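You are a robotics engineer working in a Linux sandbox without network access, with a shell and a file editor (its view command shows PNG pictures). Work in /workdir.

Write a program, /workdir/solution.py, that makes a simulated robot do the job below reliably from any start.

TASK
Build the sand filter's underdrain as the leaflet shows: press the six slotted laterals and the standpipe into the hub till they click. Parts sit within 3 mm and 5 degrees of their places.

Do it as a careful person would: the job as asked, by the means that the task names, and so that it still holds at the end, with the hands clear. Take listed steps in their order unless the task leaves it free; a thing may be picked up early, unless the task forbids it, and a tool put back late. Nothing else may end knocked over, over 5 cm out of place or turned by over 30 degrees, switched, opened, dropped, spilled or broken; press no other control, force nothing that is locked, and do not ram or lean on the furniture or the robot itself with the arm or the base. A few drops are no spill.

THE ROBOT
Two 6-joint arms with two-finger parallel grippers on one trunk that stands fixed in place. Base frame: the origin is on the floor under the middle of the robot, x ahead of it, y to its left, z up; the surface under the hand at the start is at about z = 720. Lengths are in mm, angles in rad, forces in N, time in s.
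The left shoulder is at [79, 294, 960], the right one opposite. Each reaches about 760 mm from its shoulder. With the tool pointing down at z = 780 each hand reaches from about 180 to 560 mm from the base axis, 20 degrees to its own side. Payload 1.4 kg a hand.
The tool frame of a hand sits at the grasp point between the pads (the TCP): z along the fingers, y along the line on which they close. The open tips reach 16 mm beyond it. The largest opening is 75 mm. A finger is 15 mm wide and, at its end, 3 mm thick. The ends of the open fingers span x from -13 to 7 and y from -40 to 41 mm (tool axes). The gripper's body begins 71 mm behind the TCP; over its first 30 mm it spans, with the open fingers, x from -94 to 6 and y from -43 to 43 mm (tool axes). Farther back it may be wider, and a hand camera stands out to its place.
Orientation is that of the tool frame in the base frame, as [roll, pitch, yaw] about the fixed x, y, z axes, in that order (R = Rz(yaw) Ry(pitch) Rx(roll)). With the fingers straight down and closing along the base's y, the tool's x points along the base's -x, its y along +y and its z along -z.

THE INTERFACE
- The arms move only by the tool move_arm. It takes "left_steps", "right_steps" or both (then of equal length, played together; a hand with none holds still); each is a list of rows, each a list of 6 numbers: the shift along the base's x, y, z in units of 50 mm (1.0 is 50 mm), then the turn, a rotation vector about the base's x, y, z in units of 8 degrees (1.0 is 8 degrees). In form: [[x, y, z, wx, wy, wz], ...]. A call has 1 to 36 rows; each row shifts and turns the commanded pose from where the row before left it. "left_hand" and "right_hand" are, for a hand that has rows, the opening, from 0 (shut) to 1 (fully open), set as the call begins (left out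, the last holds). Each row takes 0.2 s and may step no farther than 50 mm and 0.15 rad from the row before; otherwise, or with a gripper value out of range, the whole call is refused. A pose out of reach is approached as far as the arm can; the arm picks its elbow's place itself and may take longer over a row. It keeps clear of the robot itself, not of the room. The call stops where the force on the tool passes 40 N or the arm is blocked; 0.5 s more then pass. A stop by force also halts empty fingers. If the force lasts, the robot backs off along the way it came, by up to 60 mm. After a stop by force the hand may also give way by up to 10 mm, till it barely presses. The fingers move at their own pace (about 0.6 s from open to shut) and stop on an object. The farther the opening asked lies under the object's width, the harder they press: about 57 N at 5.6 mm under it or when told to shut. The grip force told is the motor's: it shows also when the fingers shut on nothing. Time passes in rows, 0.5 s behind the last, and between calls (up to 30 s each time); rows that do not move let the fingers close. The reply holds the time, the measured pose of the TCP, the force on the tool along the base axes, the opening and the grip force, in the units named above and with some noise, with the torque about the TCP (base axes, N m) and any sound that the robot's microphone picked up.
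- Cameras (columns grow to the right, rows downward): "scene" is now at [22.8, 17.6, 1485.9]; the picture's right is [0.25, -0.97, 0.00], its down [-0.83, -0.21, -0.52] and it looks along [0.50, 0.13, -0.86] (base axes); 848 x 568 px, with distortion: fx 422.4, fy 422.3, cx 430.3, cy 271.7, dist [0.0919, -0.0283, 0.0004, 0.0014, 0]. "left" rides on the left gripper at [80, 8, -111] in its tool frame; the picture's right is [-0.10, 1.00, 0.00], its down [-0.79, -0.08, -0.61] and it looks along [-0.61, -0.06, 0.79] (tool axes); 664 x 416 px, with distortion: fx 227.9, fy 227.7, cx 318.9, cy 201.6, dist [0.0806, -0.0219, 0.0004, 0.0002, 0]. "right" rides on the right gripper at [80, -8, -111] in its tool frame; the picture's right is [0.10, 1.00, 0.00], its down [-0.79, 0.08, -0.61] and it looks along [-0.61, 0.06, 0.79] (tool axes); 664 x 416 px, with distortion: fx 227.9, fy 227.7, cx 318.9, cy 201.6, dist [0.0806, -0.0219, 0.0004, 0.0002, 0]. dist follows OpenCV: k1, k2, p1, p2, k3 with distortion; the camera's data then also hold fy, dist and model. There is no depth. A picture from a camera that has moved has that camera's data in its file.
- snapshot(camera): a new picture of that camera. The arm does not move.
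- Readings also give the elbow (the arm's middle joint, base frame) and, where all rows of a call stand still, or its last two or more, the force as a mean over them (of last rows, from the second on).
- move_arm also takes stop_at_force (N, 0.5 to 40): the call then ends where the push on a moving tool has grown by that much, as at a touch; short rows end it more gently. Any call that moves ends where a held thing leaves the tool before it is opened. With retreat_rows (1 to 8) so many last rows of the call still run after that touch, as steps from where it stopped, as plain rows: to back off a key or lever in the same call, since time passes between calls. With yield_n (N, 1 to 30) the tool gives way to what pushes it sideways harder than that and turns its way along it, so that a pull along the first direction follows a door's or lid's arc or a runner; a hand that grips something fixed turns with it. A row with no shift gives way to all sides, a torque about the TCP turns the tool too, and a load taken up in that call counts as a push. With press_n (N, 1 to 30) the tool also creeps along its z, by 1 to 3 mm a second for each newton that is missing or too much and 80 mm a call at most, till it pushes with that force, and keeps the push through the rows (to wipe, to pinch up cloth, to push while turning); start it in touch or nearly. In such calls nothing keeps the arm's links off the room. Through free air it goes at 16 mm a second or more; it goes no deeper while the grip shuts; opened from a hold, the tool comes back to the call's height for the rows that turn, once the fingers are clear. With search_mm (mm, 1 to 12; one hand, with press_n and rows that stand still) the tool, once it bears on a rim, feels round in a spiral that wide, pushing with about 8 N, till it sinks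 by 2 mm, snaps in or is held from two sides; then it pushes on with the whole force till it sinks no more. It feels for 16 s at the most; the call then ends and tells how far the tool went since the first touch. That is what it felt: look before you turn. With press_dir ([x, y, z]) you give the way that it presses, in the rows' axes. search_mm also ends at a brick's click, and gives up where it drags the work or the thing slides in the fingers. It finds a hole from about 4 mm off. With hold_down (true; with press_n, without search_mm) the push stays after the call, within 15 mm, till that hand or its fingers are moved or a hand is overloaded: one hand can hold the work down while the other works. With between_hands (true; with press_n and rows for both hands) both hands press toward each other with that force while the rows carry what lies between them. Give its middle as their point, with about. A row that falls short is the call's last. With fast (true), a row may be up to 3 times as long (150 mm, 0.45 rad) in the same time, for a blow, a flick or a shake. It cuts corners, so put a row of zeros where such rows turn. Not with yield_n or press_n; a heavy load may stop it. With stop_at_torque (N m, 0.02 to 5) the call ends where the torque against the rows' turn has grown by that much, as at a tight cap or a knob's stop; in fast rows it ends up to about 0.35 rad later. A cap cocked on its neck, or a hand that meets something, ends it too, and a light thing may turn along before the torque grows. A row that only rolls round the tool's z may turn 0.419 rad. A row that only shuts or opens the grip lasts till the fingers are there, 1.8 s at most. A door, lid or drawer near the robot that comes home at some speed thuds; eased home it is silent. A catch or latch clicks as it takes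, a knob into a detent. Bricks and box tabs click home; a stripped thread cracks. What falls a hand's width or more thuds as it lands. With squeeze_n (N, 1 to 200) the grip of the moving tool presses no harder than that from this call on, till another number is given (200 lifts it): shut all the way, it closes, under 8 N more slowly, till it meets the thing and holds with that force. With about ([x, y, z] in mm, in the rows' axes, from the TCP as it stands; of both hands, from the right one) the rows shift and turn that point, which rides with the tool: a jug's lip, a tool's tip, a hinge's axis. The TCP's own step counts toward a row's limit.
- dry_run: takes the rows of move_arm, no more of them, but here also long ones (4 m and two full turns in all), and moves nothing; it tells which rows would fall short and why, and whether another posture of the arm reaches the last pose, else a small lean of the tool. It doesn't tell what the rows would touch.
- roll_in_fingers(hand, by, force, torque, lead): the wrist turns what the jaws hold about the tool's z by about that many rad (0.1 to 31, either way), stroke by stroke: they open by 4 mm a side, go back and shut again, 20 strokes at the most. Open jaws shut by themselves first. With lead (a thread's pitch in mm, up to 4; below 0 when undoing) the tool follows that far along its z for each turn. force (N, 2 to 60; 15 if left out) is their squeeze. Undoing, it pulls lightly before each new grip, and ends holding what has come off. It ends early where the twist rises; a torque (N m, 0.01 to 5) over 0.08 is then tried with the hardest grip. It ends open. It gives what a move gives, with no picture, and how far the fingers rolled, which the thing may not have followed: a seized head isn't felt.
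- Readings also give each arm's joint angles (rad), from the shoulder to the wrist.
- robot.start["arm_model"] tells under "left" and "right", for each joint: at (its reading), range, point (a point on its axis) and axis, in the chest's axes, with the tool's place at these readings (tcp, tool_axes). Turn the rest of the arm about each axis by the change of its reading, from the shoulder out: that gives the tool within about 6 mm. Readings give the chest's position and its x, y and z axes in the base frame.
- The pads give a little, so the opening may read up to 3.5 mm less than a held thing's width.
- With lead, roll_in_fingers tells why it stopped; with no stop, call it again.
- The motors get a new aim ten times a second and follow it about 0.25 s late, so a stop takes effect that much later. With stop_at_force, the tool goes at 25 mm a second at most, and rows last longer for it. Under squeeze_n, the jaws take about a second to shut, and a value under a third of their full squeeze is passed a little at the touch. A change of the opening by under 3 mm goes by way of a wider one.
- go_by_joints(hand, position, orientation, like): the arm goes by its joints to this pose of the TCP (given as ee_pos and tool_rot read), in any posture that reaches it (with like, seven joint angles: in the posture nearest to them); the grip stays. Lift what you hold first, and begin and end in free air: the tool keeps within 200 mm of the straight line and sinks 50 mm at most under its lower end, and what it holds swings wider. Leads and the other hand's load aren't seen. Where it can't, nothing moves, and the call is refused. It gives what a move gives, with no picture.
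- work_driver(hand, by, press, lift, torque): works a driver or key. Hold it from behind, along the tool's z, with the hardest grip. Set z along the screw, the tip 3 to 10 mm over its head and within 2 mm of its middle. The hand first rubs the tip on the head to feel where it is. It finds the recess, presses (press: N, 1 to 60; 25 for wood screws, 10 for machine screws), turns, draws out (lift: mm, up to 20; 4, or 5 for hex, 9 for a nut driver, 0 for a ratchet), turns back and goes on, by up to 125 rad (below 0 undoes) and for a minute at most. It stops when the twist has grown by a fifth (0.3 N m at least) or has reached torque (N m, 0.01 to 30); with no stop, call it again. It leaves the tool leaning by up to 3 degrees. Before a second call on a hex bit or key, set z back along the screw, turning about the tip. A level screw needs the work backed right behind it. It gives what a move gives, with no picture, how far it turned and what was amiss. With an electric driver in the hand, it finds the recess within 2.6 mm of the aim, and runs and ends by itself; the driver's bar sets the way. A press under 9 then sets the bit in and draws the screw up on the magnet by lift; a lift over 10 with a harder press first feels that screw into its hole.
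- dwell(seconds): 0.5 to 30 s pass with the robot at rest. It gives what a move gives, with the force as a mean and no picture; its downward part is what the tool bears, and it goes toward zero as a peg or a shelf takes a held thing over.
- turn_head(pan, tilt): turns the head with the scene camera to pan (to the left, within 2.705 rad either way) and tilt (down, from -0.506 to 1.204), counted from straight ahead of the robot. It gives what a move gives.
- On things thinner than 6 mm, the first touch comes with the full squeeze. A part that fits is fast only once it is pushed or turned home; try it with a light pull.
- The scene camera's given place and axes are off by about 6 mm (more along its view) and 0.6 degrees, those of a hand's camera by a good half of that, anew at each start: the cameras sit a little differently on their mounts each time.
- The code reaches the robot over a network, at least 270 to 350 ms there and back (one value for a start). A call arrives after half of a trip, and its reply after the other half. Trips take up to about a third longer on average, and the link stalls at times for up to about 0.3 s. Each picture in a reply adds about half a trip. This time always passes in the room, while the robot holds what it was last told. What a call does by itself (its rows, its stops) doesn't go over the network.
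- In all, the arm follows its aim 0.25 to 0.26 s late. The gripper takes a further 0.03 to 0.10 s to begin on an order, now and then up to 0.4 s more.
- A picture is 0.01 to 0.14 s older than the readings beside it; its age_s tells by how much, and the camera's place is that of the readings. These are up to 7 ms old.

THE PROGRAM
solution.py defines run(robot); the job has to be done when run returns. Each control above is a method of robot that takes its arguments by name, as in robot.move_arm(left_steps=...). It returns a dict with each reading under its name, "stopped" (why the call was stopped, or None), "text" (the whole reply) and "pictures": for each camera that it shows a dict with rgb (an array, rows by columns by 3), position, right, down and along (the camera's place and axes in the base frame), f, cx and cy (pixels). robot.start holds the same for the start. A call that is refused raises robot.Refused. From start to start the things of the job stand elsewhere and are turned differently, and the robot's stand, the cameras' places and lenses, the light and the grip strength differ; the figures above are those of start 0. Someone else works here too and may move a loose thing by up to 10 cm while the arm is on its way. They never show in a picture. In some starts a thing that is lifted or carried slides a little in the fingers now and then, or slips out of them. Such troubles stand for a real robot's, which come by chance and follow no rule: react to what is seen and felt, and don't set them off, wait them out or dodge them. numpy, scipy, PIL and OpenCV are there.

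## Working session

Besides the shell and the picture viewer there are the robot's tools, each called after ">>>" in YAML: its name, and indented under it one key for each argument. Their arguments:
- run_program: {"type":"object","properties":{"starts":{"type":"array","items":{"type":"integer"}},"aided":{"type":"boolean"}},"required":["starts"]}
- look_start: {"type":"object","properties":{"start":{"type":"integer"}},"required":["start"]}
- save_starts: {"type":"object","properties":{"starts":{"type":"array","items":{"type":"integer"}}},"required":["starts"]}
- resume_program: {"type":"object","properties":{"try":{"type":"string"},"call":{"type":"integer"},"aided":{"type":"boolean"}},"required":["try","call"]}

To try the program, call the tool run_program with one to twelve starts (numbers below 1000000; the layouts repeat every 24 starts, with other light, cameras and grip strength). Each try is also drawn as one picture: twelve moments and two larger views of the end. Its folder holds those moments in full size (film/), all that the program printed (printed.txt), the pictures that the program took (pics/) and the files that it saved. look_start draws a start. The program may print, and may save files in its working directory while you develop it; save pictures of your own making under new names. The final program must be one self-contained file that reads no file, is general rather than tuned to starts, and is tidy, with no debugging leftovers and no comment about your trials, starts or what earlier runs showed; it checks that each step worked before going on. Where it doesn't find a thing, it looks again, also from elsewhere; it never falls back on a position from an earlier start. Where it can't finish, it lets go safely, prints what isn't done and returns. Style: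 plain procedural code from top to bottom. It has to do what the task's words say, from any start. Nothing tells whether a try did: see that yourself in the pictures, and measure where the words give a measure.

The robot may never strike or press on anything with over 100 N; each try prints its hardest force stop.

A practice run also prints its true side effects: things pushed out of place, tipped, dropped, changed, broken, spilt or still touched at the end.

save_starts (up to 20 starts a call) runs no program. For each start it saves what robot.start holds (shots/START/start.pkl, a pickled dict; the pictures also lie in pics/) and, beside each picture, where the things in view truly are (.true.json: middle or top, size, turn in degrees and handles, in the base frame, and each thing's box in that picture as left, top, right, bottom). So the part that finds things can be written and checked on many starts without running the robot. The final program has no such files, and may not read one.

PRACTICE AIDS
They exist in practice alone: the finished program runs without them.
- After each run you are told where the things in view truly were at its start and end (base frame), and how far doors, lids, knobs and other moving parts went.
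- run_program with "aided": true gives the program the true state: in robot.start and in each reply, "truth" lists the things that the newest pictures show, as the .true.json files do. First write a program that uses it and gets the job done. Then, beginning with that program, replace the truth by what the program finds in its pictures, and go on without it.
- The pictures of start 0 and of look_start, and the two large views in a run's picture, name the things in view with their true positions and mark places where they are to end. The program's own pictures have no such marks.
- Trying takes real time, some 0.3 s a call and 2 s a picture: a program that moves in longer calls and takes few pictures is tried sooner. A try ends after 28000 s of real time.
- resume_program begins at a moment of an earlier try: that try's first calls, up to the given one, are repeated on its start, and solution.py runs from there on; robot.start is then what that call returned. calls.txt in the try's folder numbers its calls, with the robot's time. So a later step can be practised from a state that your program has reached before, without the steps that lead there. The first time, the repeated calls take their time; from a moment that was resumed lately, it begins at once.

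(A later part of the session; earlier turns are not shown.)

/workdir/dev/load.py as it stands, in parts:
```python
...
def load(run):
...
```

```bash
cd /workdir; ls; ls dev runs; cat dev/base0.py dev/kin.py dev/mot0.py
```

```text
dev
pics
runs
shots
solution.py
start0
dev:
an2.py
base0.py
e1.py
e2.py
e3.py
e4.py
fing.py
fit0.py
fit1.py
fit2.py
fit3.py
kin.py
kin0.py
load.py
mot0.py

runs:
003_start6
004_start22
005_start22
006_start22
006_start7
006_start8
007_start22
import pickle, time
import numpy as np
import cv2
from scipy.spatial.transform import Rotation as Ro
np.set_printoptions(precision=2, suppress=True, linewidth=200)
LOG = []
G = {}
def rv(v): return Ro.from_rotvec(v).as_matrix()
def Rz(d): return rv([0, 0, np.radians(d)])
def Ry(d): return rv([0, np.radians(d), 0])
def Rx(d): return rv([np.radians(d), 0, 0])
DOWN = np.diag([-1.0, 1.0, -1.0])
def tool(heading, pitch=0, roll=0): return Rz(heading) @ Rx(roll) @ Ry(-pitch) @ DOWN
def pose(h, r=None):
    r = r or G['r']
    return np.array(r[h + '_ee_pos']), Ro.from_euler('xyz', r[h + '_tool_rot']).as_matrix()
def call(name, tag='', **kw):
    r = getattr(G['robot'], name)(**kw)
    G['r'] = r if 'left_ee_pos' in r else G['r']
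    LOG.append((name, tag, kw, {k: r[k] for k in r if k != 'pictures'}, {h: (G['cmd'][h][0].copy(), G['cmd'][h][1].copy()) for h in G['cmd']}))
    return r
def begin(robot):
    G['robot'] = robot; G['r'] = robot.start
    G['cmd'] = {h: pose(h) for h in ('left', 'right')}
def finish():
    pickle.dump(LOG, open('log.pkl', 'wb'))
def rows_to(h, p, R, n=None, step=40, ang=0.12):
    p0, R0 = G['cmd'][h]
    d = np.array(p, float) - p0; w = Ro.from_matrix(R @ R0.T).as_rotvec()
    n = n or int(max(1, np.ceil(np.linalg.norm(d) / step), np.ceil(np.linalg.norm(w) / ang)))
    return [list(d / n / 50) + list(np.degrees(w) / n / 8)] * n
def go(h, p, R, grip=None, n=None, step=40, still=0, quiet=False, **kw):
    rows = rows_to(h, p, R, n, step) + [[0.0] * 6] * still
    kw[h + '_steps'] = [[float(x) for x in r] for r in rows]
    if grip is not None: kw[h + '_hand'] = grip
    G['cmd'][h] = (np.array(p, float), R)
    r = call('move_arm', **kw)
    pm, Rm = pose(h)
    if not quiet:
        print(h, 'cmd', np.array(p, float), 'err', pm - p, 'rot', np.degrees(Ro.from_matrix(Rm @ R.T).as_rotvec()), 'F', r[h + '_wrist_force'], 'open', r[h + '_opening'], r['stopped'], 't', r['t'])
    return r
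def snap(cam, tag=''):
    r = call('snapshot', tag=tag, camera=cam)
    pic = r['pictures'][cam]
    G.setdefault('pics', []).append((cam, tag, dict(pic), {k: r[k] for k in r if k != 'pictures'}))
    return pic
def finish():
    pickle.dump(LOG, open('log.pkl', 'wb'))
    pickle.dump(G.get('pics', []), open('pics.pkl', 'wb'))
def truth(name, r=None):
    return [t for t in (r or G['robot'].start)['truth'] if t['name'] == name]
SIDE = {'left': 1.0, 'right': -1.0}
def rx(a): return np.array([[1, 0, 0], [0, np.cos(a), -np.sin(a)], [0, np.sin(a), np.cos(a)]])
def ry(a): return np.array([[np.cos(a), 0, np.sin(a)], [0, 1, 0], [-np.sin(a), 0, np.cos(a)]])
def rz(a): return np.array([[np.cos(a), -np.sin(a), 0], [np.sin(a), np.cos(a), 0], [0, 0, 1]])
def fk(h, q):
    A = rz(q[0]); B = A @ ry(q[1]); C = B @ ry(q[2]); D = C @ ry(q[3]); R = D @ rx(q[4]) @ rz(q[5])
    p = np.array([60, 300 * SIDE[h], 960]) + A[:, 0] * 20 + B[:, 2] * 264 + C @ [-60, 0, 245] + D[:, 2] * 74 + R @ [44, 0, 166.3]
    return p, R
def ik(h, p, R):
    w = p - R @ [44, 0, 166.3] - [60, 300 * SIDE[h], 960]
    a = np.arctan2(w[1], w[0]); M = rz(-a) @ R
    th = np.arctan2(M[0, 2], M[2, 2]) % (2 * np.pi); b = -np.arcsin(np.clip(M[1, 2], -1, 1)); c = np.arctan2(M[1, 0], M[1, 1])
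    x = np.hypot(w[0], w[1]) - 20 - 74 * np.sin(th); z = w[2] - 74 * np.cos(th)
    f = np.hypot(60, 245); k = (x * x + z * z - 264 ** 2 - f * f) / (2 * 264 * f)
    e = np.arccos(np.clip(k, -1, 1))
    q1 = np.arctan2(x, z) - np.arctan2(f * np.sin(e), 264 + f * np.cos(e)); q2 = e + np.arctan2(60, 245)
    return np.array([a, q1, q2, th - q1 - q2, b, c])
def joints(h, r):
    j = r[h + '_joint angles']; s = -SIDE[h]
    return np.array([s * j[0], j[1], j[3], j[4], s * (j[5] - np.pi / 2), s * j[6]])
def jac(h, q):
    p, R = fk(h, q); J = np.zeros((6, 6))
    for i in range(6):
        p2, R2 = fk(h, q + 1e-5 * np.eye(6)[i]); J[:3, i] = (p2 - p) / 1e-5; J[3:, i] = Ro.from_matrix(R2 @ R.T).as_rotvec() / 1e-5
    return J
UP = np.array([8, 20, 16, 18, 17, 14]) * 1e-3
DN = np.array([8, 28, 20, 18, 17, 14]) * 1e-3
LO = np.array([-2.5, -1.4, 0.5, -1.48, -1.48, -2.0]); HI = np.array([2.5, 2.0, 2.9, 1.48, 1.48, 2.0])
def reach(h, p, R):
    q = ik(h, p, R)
    return bool(np.all(q > LO) and np.all(q < HI))
def qnow(h): return joints(h, G['r'])
def send(h, qs, grip=None, **kw):
    rows = []; p0, R0 = G['cmd'][h]
    for q in qs:
        p, R = fk(h, q); d = p - p0; w = Ro.from_matrix(R @ R0.T).as_rotvec()
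        n = int(max(1, np.ceil(np.linalg.norm(d) / 48), np.ceil(np.linalg.norm(w) / .145)))
        rows += [[float(x) for x in np.r_[d / n / 50, np.degrees(w) / n / 8]]] * n
        p0, R0 = p, R
    if grip is not None: kw[h + '_hand'] = grip
    for i in range(0, len(rows), 36):
        if i + 36 >= len(rows): G['cmd'][h] = (p0, R0)
        r = call('move_arm', **{h + '_steps': rows[i:i + 36]}, **kw)
        odd = [k + ': ' + str(r[k]) for k in r if 'reach' in k or 'sound' in k or 'clear' in k]
        if r['stopped'] or odd: print('!!', r['stopped'], odd)
    return r
def move(h, p, R, grip=None, step=30, still=1, extra=0, **kw):
    q = qnow(h); p0, R0 = fk(h, q); lead = ik(h, *G['cmd'][h]) - q
    w = Ro.from_matrix(R @ R0.T).as_rotvec(); d = np.array(p, float) - p0
    n = int(max(1, np.ceil(np.linalg.norm(d) / step), np.ceil(np.linalg.norm(w) / .1)))
    qs = []
    for i in range(1, n + 1):
        q1 = ik(h, p0 + d * i / n, rv(w * i / n) @ R0)
        m = abs(q1 - q) > .0015
        lead = np.where(m, np.where(q1 > q, UP, -DN), lead); q = np.where(m, q1, q)
        qs.append(q + lead + extra)
    return send(h, qs + qs[-1:] * still, grip, **kw)
def home(h, p, R):
    call('go_by_joints', hand=h, position=[float(x) for x in p], orientation=[float(x) for x in Ro.from_matrix(R).as_euler('xyz')])
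    G['cmd'][h] = (np.array(p, float), R)
CAM = {h: (np.array([80.3, 8 * SIDE[h], -110.4]), np.array([[-.0975 * SIDE[h], .9952, 0], [-.7872, -.0771 * SIDE[h], -.6118], [-.6089, -.0597 * SIDE[h], .791]]).T) for h in SIDE}
def aim(h, target, R, dist, row=85):
    c, C = CAM[h]; ray = np.array([0, (row - 201.6) / 228, 1]); ray /= np.linalg.norm(ray)
    return np.array(target) - R @ (c + C @ ray * dist)
```

```bash
cd /workdir; cat dev/fit0.py dev/load.py dev/fing.py; cat dev/e3.py dev/e4.py
```

```text
import pickle, numpy as np, cv2
from scipy.spatial.transform import Rotation as Ro
from scipy.optimize import least_squares
from scipy import ndimage as ndi
np.set_printoptions(precision=2,suppress=True,linewidth=200)
def rv(v): return Ro.from_rotvec(v).as_matrix()
def Rz(d): return rv([0,0,np.radians(d)])
def camR(pic): return np.array([pic['right'],pic['down'],pic['along']]).T
def proj(pic,Pc):
    x=Pc[...,0]/Pc[...,2];y=Pc[...,1]/Pc[...,2];k1,k2,p1,p2,k3=pic['dist']
    r2=x*x+y*y;d=1+r2*(k1+r2*(k2+r2*k3))
    return np.stack([pic['f']*(x*d+2*p1*x*y+p2*(r2+2*x*x))+pic['cx'],pic['fy']*(y*d+p1*(r2+2*y*y)+2*p2*x*y)+pic['cy']],-1)
def basis(a):
    u=np.cross(a,[0,0,1.]) if abs(a[2])<.9 else np.cross(a,[0,1.,0]); u/=np.linalg.norm(u); return u,np.cross(a,u)
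def contour(model,eye):
    P=[];T=[];K=[]
    for i,(o,a,r,s) in enumerate(model['rings']):
        u,v=basis(a);th=np.arange(48)*2*np.pi/48
        c,sn=np.cos(th)[:,None],np.sin(th)[:,None]
        P.append(o+a*s+r*(c*u+sn*v));T.append(-sn*u+c*v);K+=[i]*48
    for i,(o,a,r,s0,s1) in enumerate(model['cyl']):
        e=eye-o;e=e-a*(e@a);d=np.linalg.norm(e);e/=d;w=np.cross(a,e)
        c=min(r/d,.999)
        for sg in(1,-1):
            s=np.linspace(s0,s1,12)[1:-1,None]
            P.append(o+a*s+r*(c*e+sg*np.sqrt(1-c*c)*w));T.append(np.tile(a,(10,1)));K+=[100+i]*10
    for i,(p,q) in enumerate(model.get('lines',[])):
        s=np.linspace(0,1,8)[1:-1,None];P.append(p+(q-p)*s);T.append(np.tile((q-p)/np.linalg.norm(q-p),(6,1)));K+=[200+i]*6
    return np.vstack(P),np.vstack(T),np.array(K)
def hidden(solids,P,eye,m=.35):
    D=eye-P;L=np.linalg.norm(D,axis=1);D=D/L[:,None];out=np.zeros(len(P),bool)
    for o,a,r,s0,s1 in solids:
        Q=P-o;qa=Q@a;da=D@a;da=np.where(abs(da)<1e-9,1e-9,da)
        Qp=Q-qa[:,None]*a;Dp=D-da[:,None]*a
        A=(Dp*Dp).sum(1)+1e-12;B=(Qp*Dp).sum(1);C=(Qp*Qp).sum(1)-(r-m)**2
        dis=B*B-A*C;sq=np.sqrt(np.maximum(dis,0))
        ta,tb=(s0+m-qa)/da,(s1-m-qa)/da
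        lo=np.maximum(np.maximum((-B-sq)/A,np.minimum(ta,tb)),0);hi=np.minimum((-B+sq)/A,np.maximum(ta,tb))
        out|=(dis>0)&(hi>lo)
    return out
def edges(img,uv,n,w):
    s=np.arange(-w-1,w+1.01,.25);t=np.stack([-n[:,1],n[:,0]],1)
    acc=0
    for k in(-1,0,1):
        X=uv[:,None]+n[:,None]*s[None,:,None]+t[:,None]*k
        acc=acc+ndi.map_coordinates(img,[X[...,1],X[...,0]],order=3,mode='nearest',prefilter=False)/3
    g=abs(ndi.gaussian_filter1d(acc,1.5,axis=1,order=1))*4
    gi=g[:,4:-4]*np.exp(-.5*(s[4:-4]/w)**2);i=gi.argmax(1)+4;r=np.arange(len(uv))
    a,b,c=g[r,i-1],g[r,i],g[r,i+1];ok=(b>=a)&(b>=c)
    d=s[i]+.25*np.clip(.5*(a-c)/np.minimum(a-2*b+c,-1e-9),-1,1)
    return d,b*ok
def fit(make,names,vals,free,views,widths=(6,4,3,2,1.5,1.5,1.2,1.2),gmin=4):
    vals=np.array(vals,float);fi=[names.index(f) for f in free]
    for w in widths:
        obs=[];M=make(**dict(zip(names,vals)))
        for v in views:
            eye=-v['R'].T@v['t'];P,T,K=contour(M,eye)
            uv=proj(v['pic'],P@v['R'].T+v['t']);t=proj(v['pic'],(P+.1*T)@v['R'].T+v['t'])-uv
            t/=np.linalg.norm(t,axis=1)[:,None];n=np.stack([-t[:,1],t[:,0]],1)
            ok=~hidden(M['cyl']+M.get('solid',[]),P,eye)&(uv[:,0]>4)&(uv[:,1]>4)&(uv[:,0]<660)&(uv[:,1]<412)
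            d,g=edges(v['img'],uv,n,w);v['vis']=ok.copy();ok&=g>gmin
            obs.append((ok,(uv+n*d[:,None])[ok],n[ok],np.sqrt(np.minimum(g[ok],20)/20)));v['K']=K[ok];v['uv']=uv;v['e']=obs[-1][1]
        def res(x):
            vv=vals.copy();vv[fi]=x[6*len(views):];M=make(**dict(zip(names,vv)));out=[]
            for j,(v,(ok,e,n,wt)) in enumerate(zip(views,obs)):
                R=rv(x[6*j:6*j+3]/50)@v['R'];t=v['t']+x[6*j+3:6*j+6]
                P,T,K=contour(M,-R.T@t)
                out.append(((proj(v['pic'],P[ok]@R.T+t)-e)*n).sum(1)*wt)
            return np.concatenate(out)
        x=np.r_[np.zeros(6*len(views)),vals[fi]]
        for it in range(3):
            r=res(x);J=np.array([(res(x+1e-3*e)-r)/1e-3 for e in np.eye(len(x))]).T
            W=1/(1+(r/(w*.25))**2)
            x=x-np.linalg.solve(J.T@(J*W[:,None])+.05*np.eye(len(x)),J.T@(W*r))
        vals[fi]=x[6*len(views):];r=res(x)
        for j,v in enumerate(views): v['R']=rv(x[6*j:6*j+3]/50)@v['R'];v['t']=v['t']+x[6*j+3:6*j+6]
    print('median',np.median(abs(r)),len(r),dict(zip(names,vals.round(2).tolist())))
    return vals
def view(pic,p,R):
    C=camR(pic);g=pic['rgb'].astype(float).mean(2)
    return dict(pic=pic,R=C.T@R,t=C.T@(np.array(p)-pic['position']),img=ndi.spline_filter(g))
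def draw(views,fn,s=5,gam=.6,cols=3,size=(640,600)):
    tiles=[]
    for v in views:
        uv=v['uv'][v['vis']];c=(uv.min(0)+uv.max(0))/2
        A=np.array([[-s,0,size[0]/2+s*c[0]],[0,-s,size[1]/2+s*c[1]]],float)
        im=cv2.warpAffine((255*(v['pic']['rgb']/255.)**gam).astype('uint8'),A,size,flags=cv2.INTER_CUBIC)
        for p in uv: cv2.circle(im,tuple(int(round(x)) for x in A@[*p,1]),1,(255,0,0),-1)
        tiles.append(im)
    while len(tiles)%cols: tiles.append(tiles[0]*0)
    cv2.imwrite(fn,np.vstack([np.hstack(tiles[i:i+cols]) for i in range(0,len(tiles),cols)])[...,::-1])
Z=np.array([0,0,1.]);O=np.zeros(3);X=np.array([1.,0,0])
def hub(rb,hb,rc,hc,rt,ht,rti,L,r,ri,zs,el):
    cyl=[(O,Z,rb,0,hb),(O,Z,rc,hb,hc),(O,Z,rt,hc,ht)]
    rings=[(O,Z,rb,0),(O,Z,rb,hb),(O,Z,rc,hc),(O,Z,rt,ht),(O,Z,rti,ht)]
    for k in range(6):
        a=Rz(60*k)@[np.cos(np.radians(el)),0,np.sin(np.radians(el))];o=Rz(60*k)@[L,0,zs]
        cyl.append((o,a,r,-25,0));rings+=[(o,a,r,0),(o,a,ri,0)]
    return dict(cyl=cyl,rings=rings)
if __name__=='__main__':
    pics=pickle.load(open('runs/004_start22/pics.pkl','rb'))[1:]
    names='rb hb rc hc rt ht rti L r ri zs el'.split();vals=[42,4,26,40,21,58,16,45,12,9,27,0]
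    views=[view(p[2],[393,14,720],Rz(38)) for p in pics[:11]]
    for v in views:
        M=hub(*vals);eye=-v['R'].T@v['t'];P,T,K=contour(M,eye);v['uv']=proj(v['pic'],P@v['R'].T+v['t']);v['vis']=~hidden(M['cyl'],P,eye)
    draw([views[i] for i in(0,1,3,4,5,8)],'/tmp/a.png',s=4)

def pierced(solids,P,eye):
    D=P-eye;D/=np.linalg.norm(D,axis=1)[:,None]
    return hidden(solids,P+D*400,eye,0)
def silfit(v,M,mask,its=25):
    sd=ndi.distance_transform_edt(~mask)-ndi.distance_transform_edt(mask);sd=sd-.5*np.sign(sd)
    sd=ndi.gaussian_filter(sd,.7)
    for it in range(its):
        eye=-v['R'].T@v['t'];P,T,K=contour(M,eye);N=np.cross(T,P-eye);N/=np.linalg.norm(N,axis=1)[:,None]
        S=M['cyl']+M.get('solid',[])
        a=pierced(S,P+.5*N,eye);b=pierced(S,P-.5*N,eye);P=P[a!=b]
        def res(x):
            uv=proj(v['pic'],P@(rv(x[:3]/50)@v['R']).T+v['t']+x[3:])
            return ndi.map_coordinates(sd,[uv[:,1],uv[:,0]],order=1,mode='nearest'),uv
        r,uv=res(np.zeros(6));J=np.array([(res(1e-2*e)[0]-r)/1e-2 for e in np.eye(6)]).T
        W=(uv[:,1]>2)/(1+(r/max(1.5,12-it))**2)
        x=-np.linalg.solve(J.T@(J*W[:,None])+np.diag([30,30,30,1,1,1])*(1 if it<10 else .1),J.T@(W*r))
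        v['R']=rv(x[:3]/50)@v['R'];v['t']=v['t']+x[3:]
    return np.median(abs(r))

def hub2(rb,hb,rc,hc,rt,ht,rti,hti,rtm,L,r,ri,di,zs):
    cyl=[(O,Z,rb,0,hb),(O,Z,rc,hb,hc),(O,Z,rt,hc,ht)]
    rings=[(O,Z,rb,hb),(O,Z,rc,hc),(O,Z,rt,ht),(O,Z,rti,ht+.01)]
    for k in range(6):
        a=Rz(60*k)@X;o=Rz(60*k)@[L,0,zs]
        cyl.append((o,a,r,-25,0));rings+=[(o,a,r,0),(o,a,ri,-di)]
    rings[3]=(O,Z,rti,ht-hti)
    M=dict(cyl=cyl,rings=rings)
    return M
def lateral(r0,c0,rcap,lcap,rbody,h0,h1,af,rs,c1,r1,ln):
    cyl=[(O,X,rcap,c0,lcap),(O,X,rbody,lcap,h0),(O,X,rs,h1,ln-c1)]
    rings=[(O,X,r0,0),(O,X,rcap,c0),(O,X,rcap,lcap),(O,X,rs,ln-c1),(O,X,r1,ln)]
    c=[af/np.cos(np.pi/6)*np.array([0,np.cos(k*np.pi/3),np.sin(k*np.pi/3)]) for k in range(7)]
    lines=[]
    for k in range(6): lines+=[(c[k]+X*h0,c[k]+X*h1),(c[k]+X*h0,c[k+1]+X*h0),(c[k]+X*h1,c[k+1]+X*h1)]
    return dict(cyl=cyl,rings=rings,lines=lines,solid=[(O,X,af+.3,h0,h1),(O,X,r0+.5,0,c0+1),(O,X,r1+.3,ln-c1-1,ln)])
def pipe(r,ls,rs,b0,b1,ln,c1,r1):
    return dict(cyl=[(O,X,r,0,ln-ls),(O,X,rs,ln-ls,ln-c1)],rings=[(O,X,r,0),(O,X,r,b0),(O,X,r,b1),(O,X,r,ln-ls),(O,X,rs,ln-c1),(O,X,r1,ln)],solid=[(O,X,r1+.3,ln-c1-1,ln)])
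import pickle
def load(run):
    L=pickle.load(open(f'/workdir/runs/{run}/log.pkl','rb'));P=pickle.load(open(f'/workdir/runs/{run}/pics.pkl','rb'))
    out=[];last=None;k=0
    for name,tag,kw,r,cmd in L:
        if 'left_ee_pos' in r: last=r
        if name=='snapshot':
            out.append(dict(cam=P[k][0],tag=P[k][1],pic=P[k][2],truth=P[k][3].get('truth'),r=last,cmd=cmd));k+=1
    return out
from fit0 import *
from load import *
SIDE={'left':1.,'right':-1.}
CAM = {h: (np.array([80.3, 8 * SIDE[h], -110.4]), Ro.from_matrix(np.array([[-.0975 * SIDE[h], .9952, 0], [-.7872, -.0771 * SIDE[h], -.6118], [-.6089, -.0597 * SIDE[h], .791]]).T).as_matrix()) for h in SIDE}
A=load('006_start22');pic=[p for p in A if p['cam']=='right'][0]['pic']
def tri(obs,sg):
    c,C=CAM['right']
    def res(x): return np.concatenate([proj(pic,C.T@(x*[1,sg,1]+[0,sg*o/2,0]-c))-(np.array(u)/2+[100,130]-.25) for o,u in obs])
    r=least_squares(res,[0,5,-20.]);print(r.x,abs(r.fun).max());return r.x
for a,b in [((445,80),(320,640)),((427,128),(273,690)),((335,245),(125,800)),((322,298),(72,868))]: tri([(0,a),(75,(b[0],b[1]-572))],-1)
for a,b in [((451,80),(1414-920,85)),((470,130),(1439-920,135))]: tri([(0,a),(26,b)],1)
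for a,b in [((580,272),(785,850)),((590,308),(808,895)),((478,305),(697,887))]: tri([(0,a),(75,(b[0],b[1]-572))],1)
c,C=CAM['right']
def onplane(u,y):
    u=np.array(u)/2+[100,130];r=least_squares(lambda x:proj(pic,C.T@(np.array([x[0],y,x[1]])-c))-u,[0,0.]);print('plane',r.x)
for u in [(558,700),(560,800),(565,945),(590,690),(670,845),(697,887)]: onplane((u[0],u[1]-572),37.5)
for u in [(325,680),(298,870),(230,820)]: onplane((u[0],u[1]-572),-37.5)
def run(robot):
    begin(robot)
    rng = np.random.default_rng(1)
    for h in SIDE: home(h, [250, 430 * SIDE[h], 930], tool(0, 0))
    call('turn_head', pan=0.0, tilt=1.0)
    snap('scene')
    T = G['pics'][-1][3]['truth']
    hub = np.array([t for t in T if t['name'] == 'filter hub'][0]['centre'])
    for h in SIDE:
        az = np.degrees(np.arctan2(hub[1] - 300 * SIDE[h], hub[0] - 60)); n = 0
        while n < 14:
            R = tool(az + rng.uniform(-70, 70), rng.uniform(0, 50), rng.uniform(-25, 25))
            p = aim(h, hub, R, rng.uniform(150, 230))
            if p[2] < 820 or (p + R @ CAM[h][0])[2] < 820 or not reach(h, p, R) or not reach(h, (p + pose(h)[0]) / 2, R): continue
            move(h, p, R, still=2); snap(h, 'hub'); n += 1
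            print(h, (qnow(h) - ik(h, p, R)) * 1000)
        for t in T:
            if t['name'] == 'slotted lateral' and (t['centre'][1] - hub[1]) * SIDE[h] > 0:
                for pitch in (20, 30, 40, 50):
                    R = tool(t['yaw'] + 90, pitch); p = aim(h, t['centre'], R, 190, 110)
                    if reach(h, p, R):
                        move(h, p, R, still=2); snap(h, 'lat'); break
        move(h, [300, 350 * SIDE[h], 800], tool(0, -10), still=0) if False else None
        move(h, hub + [-70, 100 * SIDE[h], 90], tool(0, 0), still=0)
        for g in (0.0, 0.34, 0.6, 1.0):
            send(h, [ik(h, *G['cmd'][h])] * 4, g); snap(h, 'fingers')
        move(h, [250, 430 * SIDE[h], 930], tool(0, 0))
    finish()
def run(robot):
    begin(robot)
    call('turn_head', pan=0.0, tilt=1.0)
    home('right', [330, -190, 930], tool(70, 30))
    for k, (R, p) in enumerate([(tool(-20, 0), [400, 20, 830]), (tool(-80, 25), [400, 10, 830]), (tool(40, 0), [380, 60, 830])]):
        if k == 0: home('left', p, R)
        else: move('left', p, R)
        for g in ((1, 0.34) if k == 0 else (0.34,)):
            send('left', [ik('left', *G['cmd']['left'])] * 4, g)
            snap('right', 'other'); snap('scene', 'other')
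    move('left', [400, 100, 850], tool(-20, 0))
    move('right', [380, -120, 860], tool(80, 60), still=2); snap('right', 'other')
    finish()
```

```bash
cd /workdir; cat > /tmp/v.py <<'E'
import sys; sys.path.insert(0,'dev')
from load import *
import numpy as np, cv2
A=load('007_start22')
R=[p for p in A if p['cam']=='right']
ims=[(255*(p['pic']['rgb']/255.)**.6).astype('uint8')[::-1,::-1] for p in R]
ims.append(ims[0]*0)
cv2.imwrite('/tmp/a.png',np.vstack([np.hstack(ims[i:i+2]) for i in (0,2,4)])[...,::-1])
E
python3 /tmp/v.py; ls start0/pics; ls runs/007_start22
```

```text
000_left.json
000_left.png
000_right.json
000_right.png
000_scene.json
000_scene.png
calls.txt
film
film.png
log.pkl
pics
pics.pkl
printed.txt
solution.py
```

View /tmp/a.png

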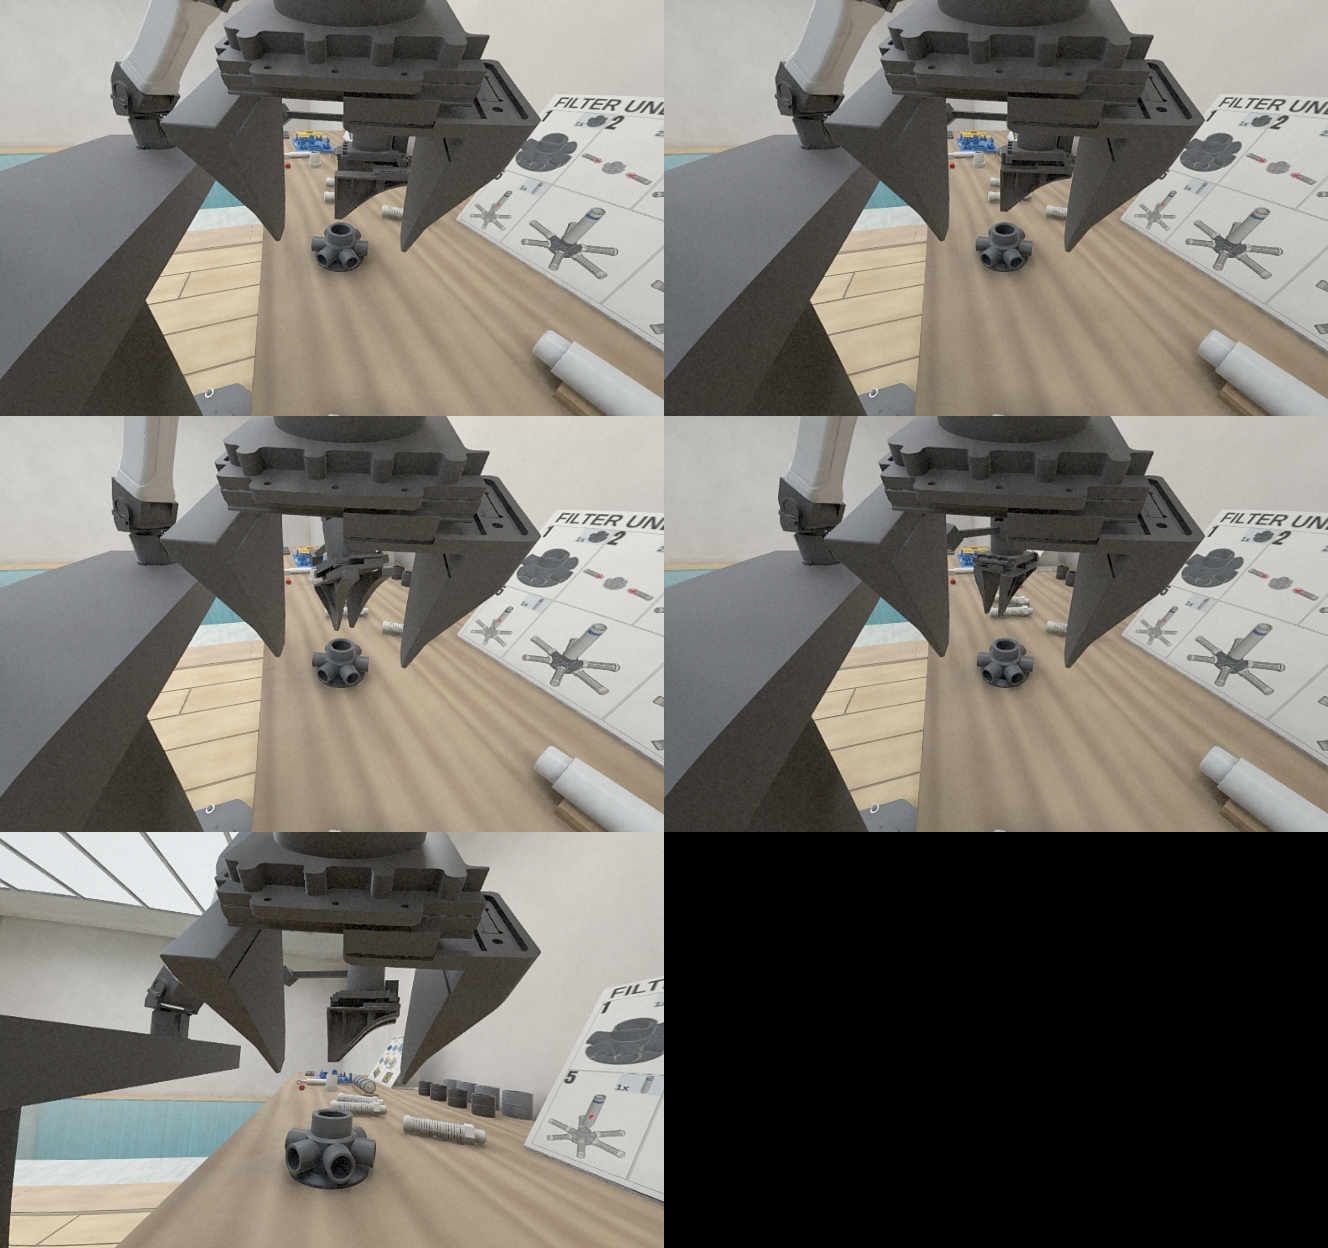

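View /workdir/start0/pics/000_scene.png

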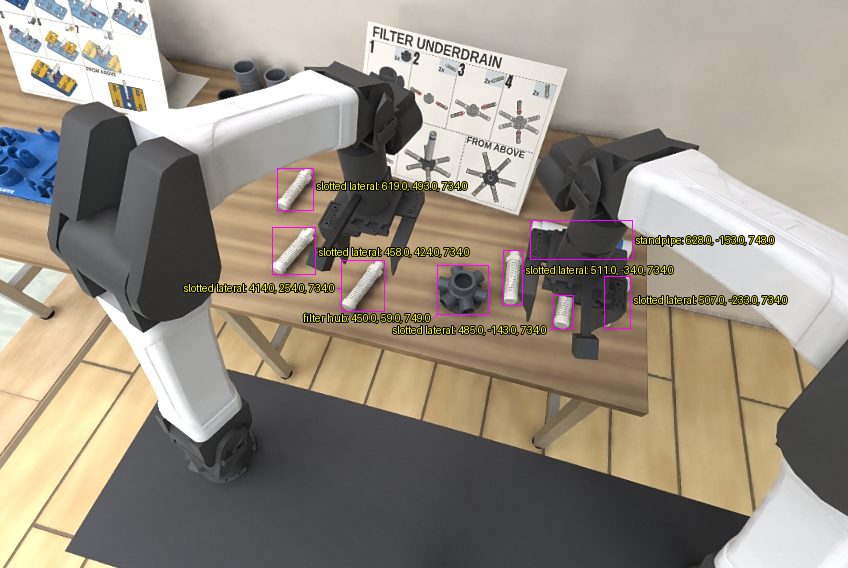

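```bash
cd /workdir; cat > /tmp/v.py <<'E'
import sys; sys.path.insert(0,'dev')
from load import *
A=load('006_start22')
for t in A[0]['truth']: print(t)
print(A[1]['pic'].keys())
print({k:v for k,v in A[1]['r'].items() if k!='text'})
print(A[1]['r']['text'])
E
python3 /tmp/v.py; cat dev/fit2.py; python3 -c "import numpy,scipy,cv2;print(numpy.__version__,scipy.__version__,cv2.__version__)"
```

```text
{'name': 'filter hub', 'centre': [393.0, 14.0, 749.0], 'size': [90.0, 89.0, 58.0], 'yaw': 38.0, 'tilt': 0, 'foot_top_z': [720.0, 778.0]}
{'name': 'slotted lateral', 'centre': [492.0, 326.0, 734.0], 'size': [32.0, 28.0, 120.0], 'yaw': -119.0, 'tilt': 90, 'foot_top_z': [720.0, 748.0]}
{'name': 'slotted lateral', 'centre': [470.0, 239.0, 734.0], 'size': [32.0, 28.0, 120.0], 'yaw': -96.0, 'tilt': 90, 'foot_top_z': [720.0, 748.0]}
{'name': 'slotted lateral', 'centre': [583.0, 110.0, 734.0], 'size': [32.0, 28.0, 120.0], 'yaw': -119.0, 'tilt': 90, 'foot_top_z': [720.0, 748.0]}
{'name': 'slotted lateral', 'centre': [372.0, -248.0, 734.0], 'size': [32.0, 28.0, 120.0], 'yaw': -113.0, 'tilt': 90, 'foot_top_z': [720.0, 748.0]}
{'name': 'slotted lateral', 'centre': [447.0, -341.0, 734.0], 'size': [32.0, 28.0, 120.0], 'yaw': -101.0, 'tilt': 90, 'foot_top_z': [720.0, 748.0]}
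{'name': 'slotted lateral', 'centre': [478.0, -445.0, 734.0], 'size': [32.0, 28.0, 120.0], 'yaw': -91.0, 'tilt': 90, 'foot_top_z': [720.0, 748.0]}
{'name': 'standpipe', 'centre': [592.0, -306.0, 748.0], 'size': [40.0, 40.0, 199.0], 'yaw': 16.0, 'tilt': 90, 'foot_top_z': [726.0, 770.0]}
{'name': 'hinge pin', 'centre': [333.0, 576.0, 730.0], 'size': [59.0, 20.0, 21.0], 'yaw': -90.0, 'tilt': 18, 'foot_top_z': [717.0, 743.0]}
{'name': 'hose cuff', 'centre': [435.0, 560.0, 748.0], 'size': [46.0, 46.0, 56.0], 'yaw': -90.0, 'tilt': 0, 'foot_top_z': [720.0, 776.0]}
{'name': 'vacuum head wheel', 'centre': [556.0, 500.0, 748.0], 'size': [38.0, 44.0, 44.0], 'yaw': -90.0, 'tilt': 3, 'foot_top_z': [725.0, 771.0]}
{'name': 'vacuum head wheel', 'centre': [554.0, 560.0, 748.0], 'size': [38.0, 44.0, 44.0], 'yaw': -90.0, 'tilt': 3, 'foot_top_z': [725.0, 771.0]}
{'name': 'wheel rest', 'centre': [555.0, 590.0, 725.0], 'size': [240.0, 52.0, 10.0], 'yaw': -90.0, 'tilt': 0, 'foot_top_z': [720.0, 730.0]}
{'name': 'vacuum head wheel', 'centre': [556.0, 620.0, 748.0], 'size': [38.0, 44.0, 44.0], 'yaw': -90.0, 'tilt': 3, 'foot_top_z': [725.0, 771.0]}
{'name': 'pipe rest', 'centre': [594.0, -306.0, 727.0], 'size': [140.0, 60.0, 14.0], 'yaw': -74.0, 'tilt': 0, 'foot_top_z': [720.0, 734.0]}
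{'name': 'vacuum head wheel', 'centre': [556.0, 680.0, 748.0], 'size': [38.0, 44.0, 44.0], 'yaw': -90.0, 'tilt': 3, 'foot_top_z': [725.0, 771.0]}
dict_keys(['position', 'right', 'down', 'along', 'f', 'cx', 'cy', 'fy', 'dist', 'model', 'age_s', 'rgb'])
{'stopped': None, 't': 8.6, 'left_ee_pos': [364.8, 69.4, 846.6], 'left_tool_rot': [-2.7, 0.768, 2.777], 'left_wrist_force': [-3.0, 2.6, 1.0], 'left_mean force': [-3.17, 2.02, 1.01], 'left_wrist_torque': [0.13, 0.03, 0.02], 'left_opening': 75.0, 'left_gripper_force': 0.1, 'left_joint angles': [0.485, 0.187, 0.0, 2.435, -0.284, 1.213, 0.091], 'left_elbow': [121.0, 268.0, 1219.0], 'right_ee_pos': [250.5, -429.5, 929.9], 'right_tool_rot': [3.131, -0.016, 3.131], 'right_wrist_force': [3.4, -2.4, 1.0], 'right_mean force': [3.59, -1.81, 1.13], 'right_wrist_torque': [0.03, 0.06, -0.06], 'right_opening': 75.0, 'right_gripper_force': 0.0, 'right_joint angles': [-0.508, 0.024, 0.0, 2.005, 1.131, 1.569, -0.497], 'right_elbow': [82.8, -313.0, 1224.1], "left joints allow a turn about the tool's z of": [2.269, -1.92], 'chest position': [-0.1, 0.1, 960.0], 'chest axes': [[1.0, 0.0, 0.0], [0.0, 1.0, 0.0], [0.0, 0.0, 1.0]], 'head pan, tilt': [0.002, 1.002], 'truth': [{'name': 'filter hub', 'centre': [393.0, 14.0, 749.0], 'size': [90.0, 89.0, 58.0], 'yaw': 38.0, 'tilt': 0, 'foot_top_z': [720.0, 778.0]}, {'name': 'slotted lateral', 'centre': [492.0, 326.0, 734.0], 'size': [32.0, 28.0, 120.0], 'yaw': -119.0, 'tilt': 90, 'foot_top_z': [720.0, 748.0]}, {'name': 'slotted lateral', 'centre': [470.0, 239.0, 734.0], 'size': [32.0, 28.0, 120.0], 'yaw': -96.0, 'tilt': 90, 'foot_top_z': [720.0, 748.0]}, {'name': 'slotted lateral', 'centre': [583.0, 110.0, 734.0], 'size': [32.0, 28.0, 120.0], 'yaw': -119.0, 'tilt': 90, 'foot_top_z': [720.0, 748.0]}, {'name':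 'slotted lateral', 'centre': [372.0, -248.0, 734.0], 'size': [32.0, 28.0, 120.0], 'yaw': -113.0, 'tilt': 90, 'foot_top_z': [720.0, 748.0]}, {'name': 'slotted lateral', 'centre': [447.0, -341.0, 734.0], 'size': [32.0, 28.0, 120.0], 'yaw': -101.0, 'tilt': 90, 'foot_top_z': [720.0, 748.0]}, {'name': 'slotted lateral', 'centre': [478.0, -445.0, 734.0], 'size': [32.0, 28.0, 120.0], 'yaw': -91.0, 'tilt': 90, 'foot_top_z': [720.0, 748.0]}, {'name': 'standpipe', 'centre': [592.0, -306.0, 748.0], 'size': [40.0, 40.0, 199.0], 'yaw': 16.0, 'tilt': 90, 'foot_top_z': [726.0, 770.0]}, {'name': 'pipe rest', 'centre': [594.0, -306.0, 727.0], 'size': [140.0, 60.0, 14.0], 'yaw': -74.0, 'tilt': 0, 'foot_top_z': [720.0, 734.0]}]}
t: 8.6
left_ee_pos: [364.8, 69.4, 846.6]
left_tool_rot: [-2.7, 0.768, 2.777]
left_wrist_force: [-3.0, 2.6, 1.0]
left_mean force: [-3.17, 2.02, 1.01]
left_wrist_torque: [0.13, 0.03, 0.02]
left_opening: 75.0
left_gripper_force: 0.1
left_joint angles: [0.485, 0.187, 0.0, 2.435, -0.284, 1.213, 0.091]
left_elbow: [121.0, 268.0, 1219.0]
right_ee_pos: [250.5, -429.5, 929.9]
right_tool_rot: [3.131, -0.016, 3.131]
right_wrist_force: [3.4, -2.4, 1.0]
right_mean force: [3.59, -1.81, 1.13]
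right_wrist_torque: [0.03, 0.06, -0.06]
right_opening: 75.0
right_gripper_force: 0.0
right_joint angles: [-0.508, 0.024, 0.0, 2.005, 1.131, 1.569, -0.497]
right_elbow: [82.8, -313.0, 1224.1]
left joints allow a turn about the tool's z of: [2.269, -1.92]
chest position: [-0.1, 0.1, 960.0]
chest axes: [[1.0, 0.0, 0.0], [0.0, 1.0, 0.0], [0.0, 0.0, 1.0]]
head pan, tilt: [0.002, 1.002]
from fit0 import *
pics=pickle.load(open('../runs/004_start22/pics.pkl','rb'))[1:]
names='rb hb rc hc rt ht rti L r ri zs el'.split();vals=[43.5,4,28,38,22,58,16.4,48,12.9,10,24.4,0]
views=[view(p[2],[393,14,720],Rz(38)) for p in pics[:11]]
ms=[]
for i,v in enumerate(views):
    D=rv([np.radians(-10 if i==0 else -1.5),np.radians(5.3),0]);v['R']=D@v['R'];v['t']=D@v['t']
    f=cv2.GaussianBlur(v['pic']['rgb'].astype('float32'),(0,0),.8);c=(f[...,0]-f[...,2])/(f.sum(2)+20)
    m=(c<.07)&(f.mean(2)<100);ms.append(m)
    print(silfit(v,hub(*vals),m),end=' ')
views=[views[i] for i in (0,1,2,3,4,5,6,7,8,9)]
fit(hub,names,vals,[],views,widths=(2,))
vals=fit(hub,names,vals,[n for n in names if n!='ht'],views,widths=(2,2,1.5,1.5,1.2,1.2))
draw([views[i] for i in(0,1,3,4,5,8)],'/tmp/a.png',s=4)
for v in views:
    C=camR(v['pic']);eye=np.array([393,14,720])+Rz(38)@(-v['R'].T@v['t']);Ct=Rz(38)@v['R'].T
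    print(eye-v['pic']['position'],np.degrees(Ro.from_matrix(Ct@C.T).as_rotvec()),np.linalg.norm(v['t']))
pickle.dump((views,vals),open('/tmp/hubviews.pkl','wb'))
2.3.5 1.16.1 4.12.0
```

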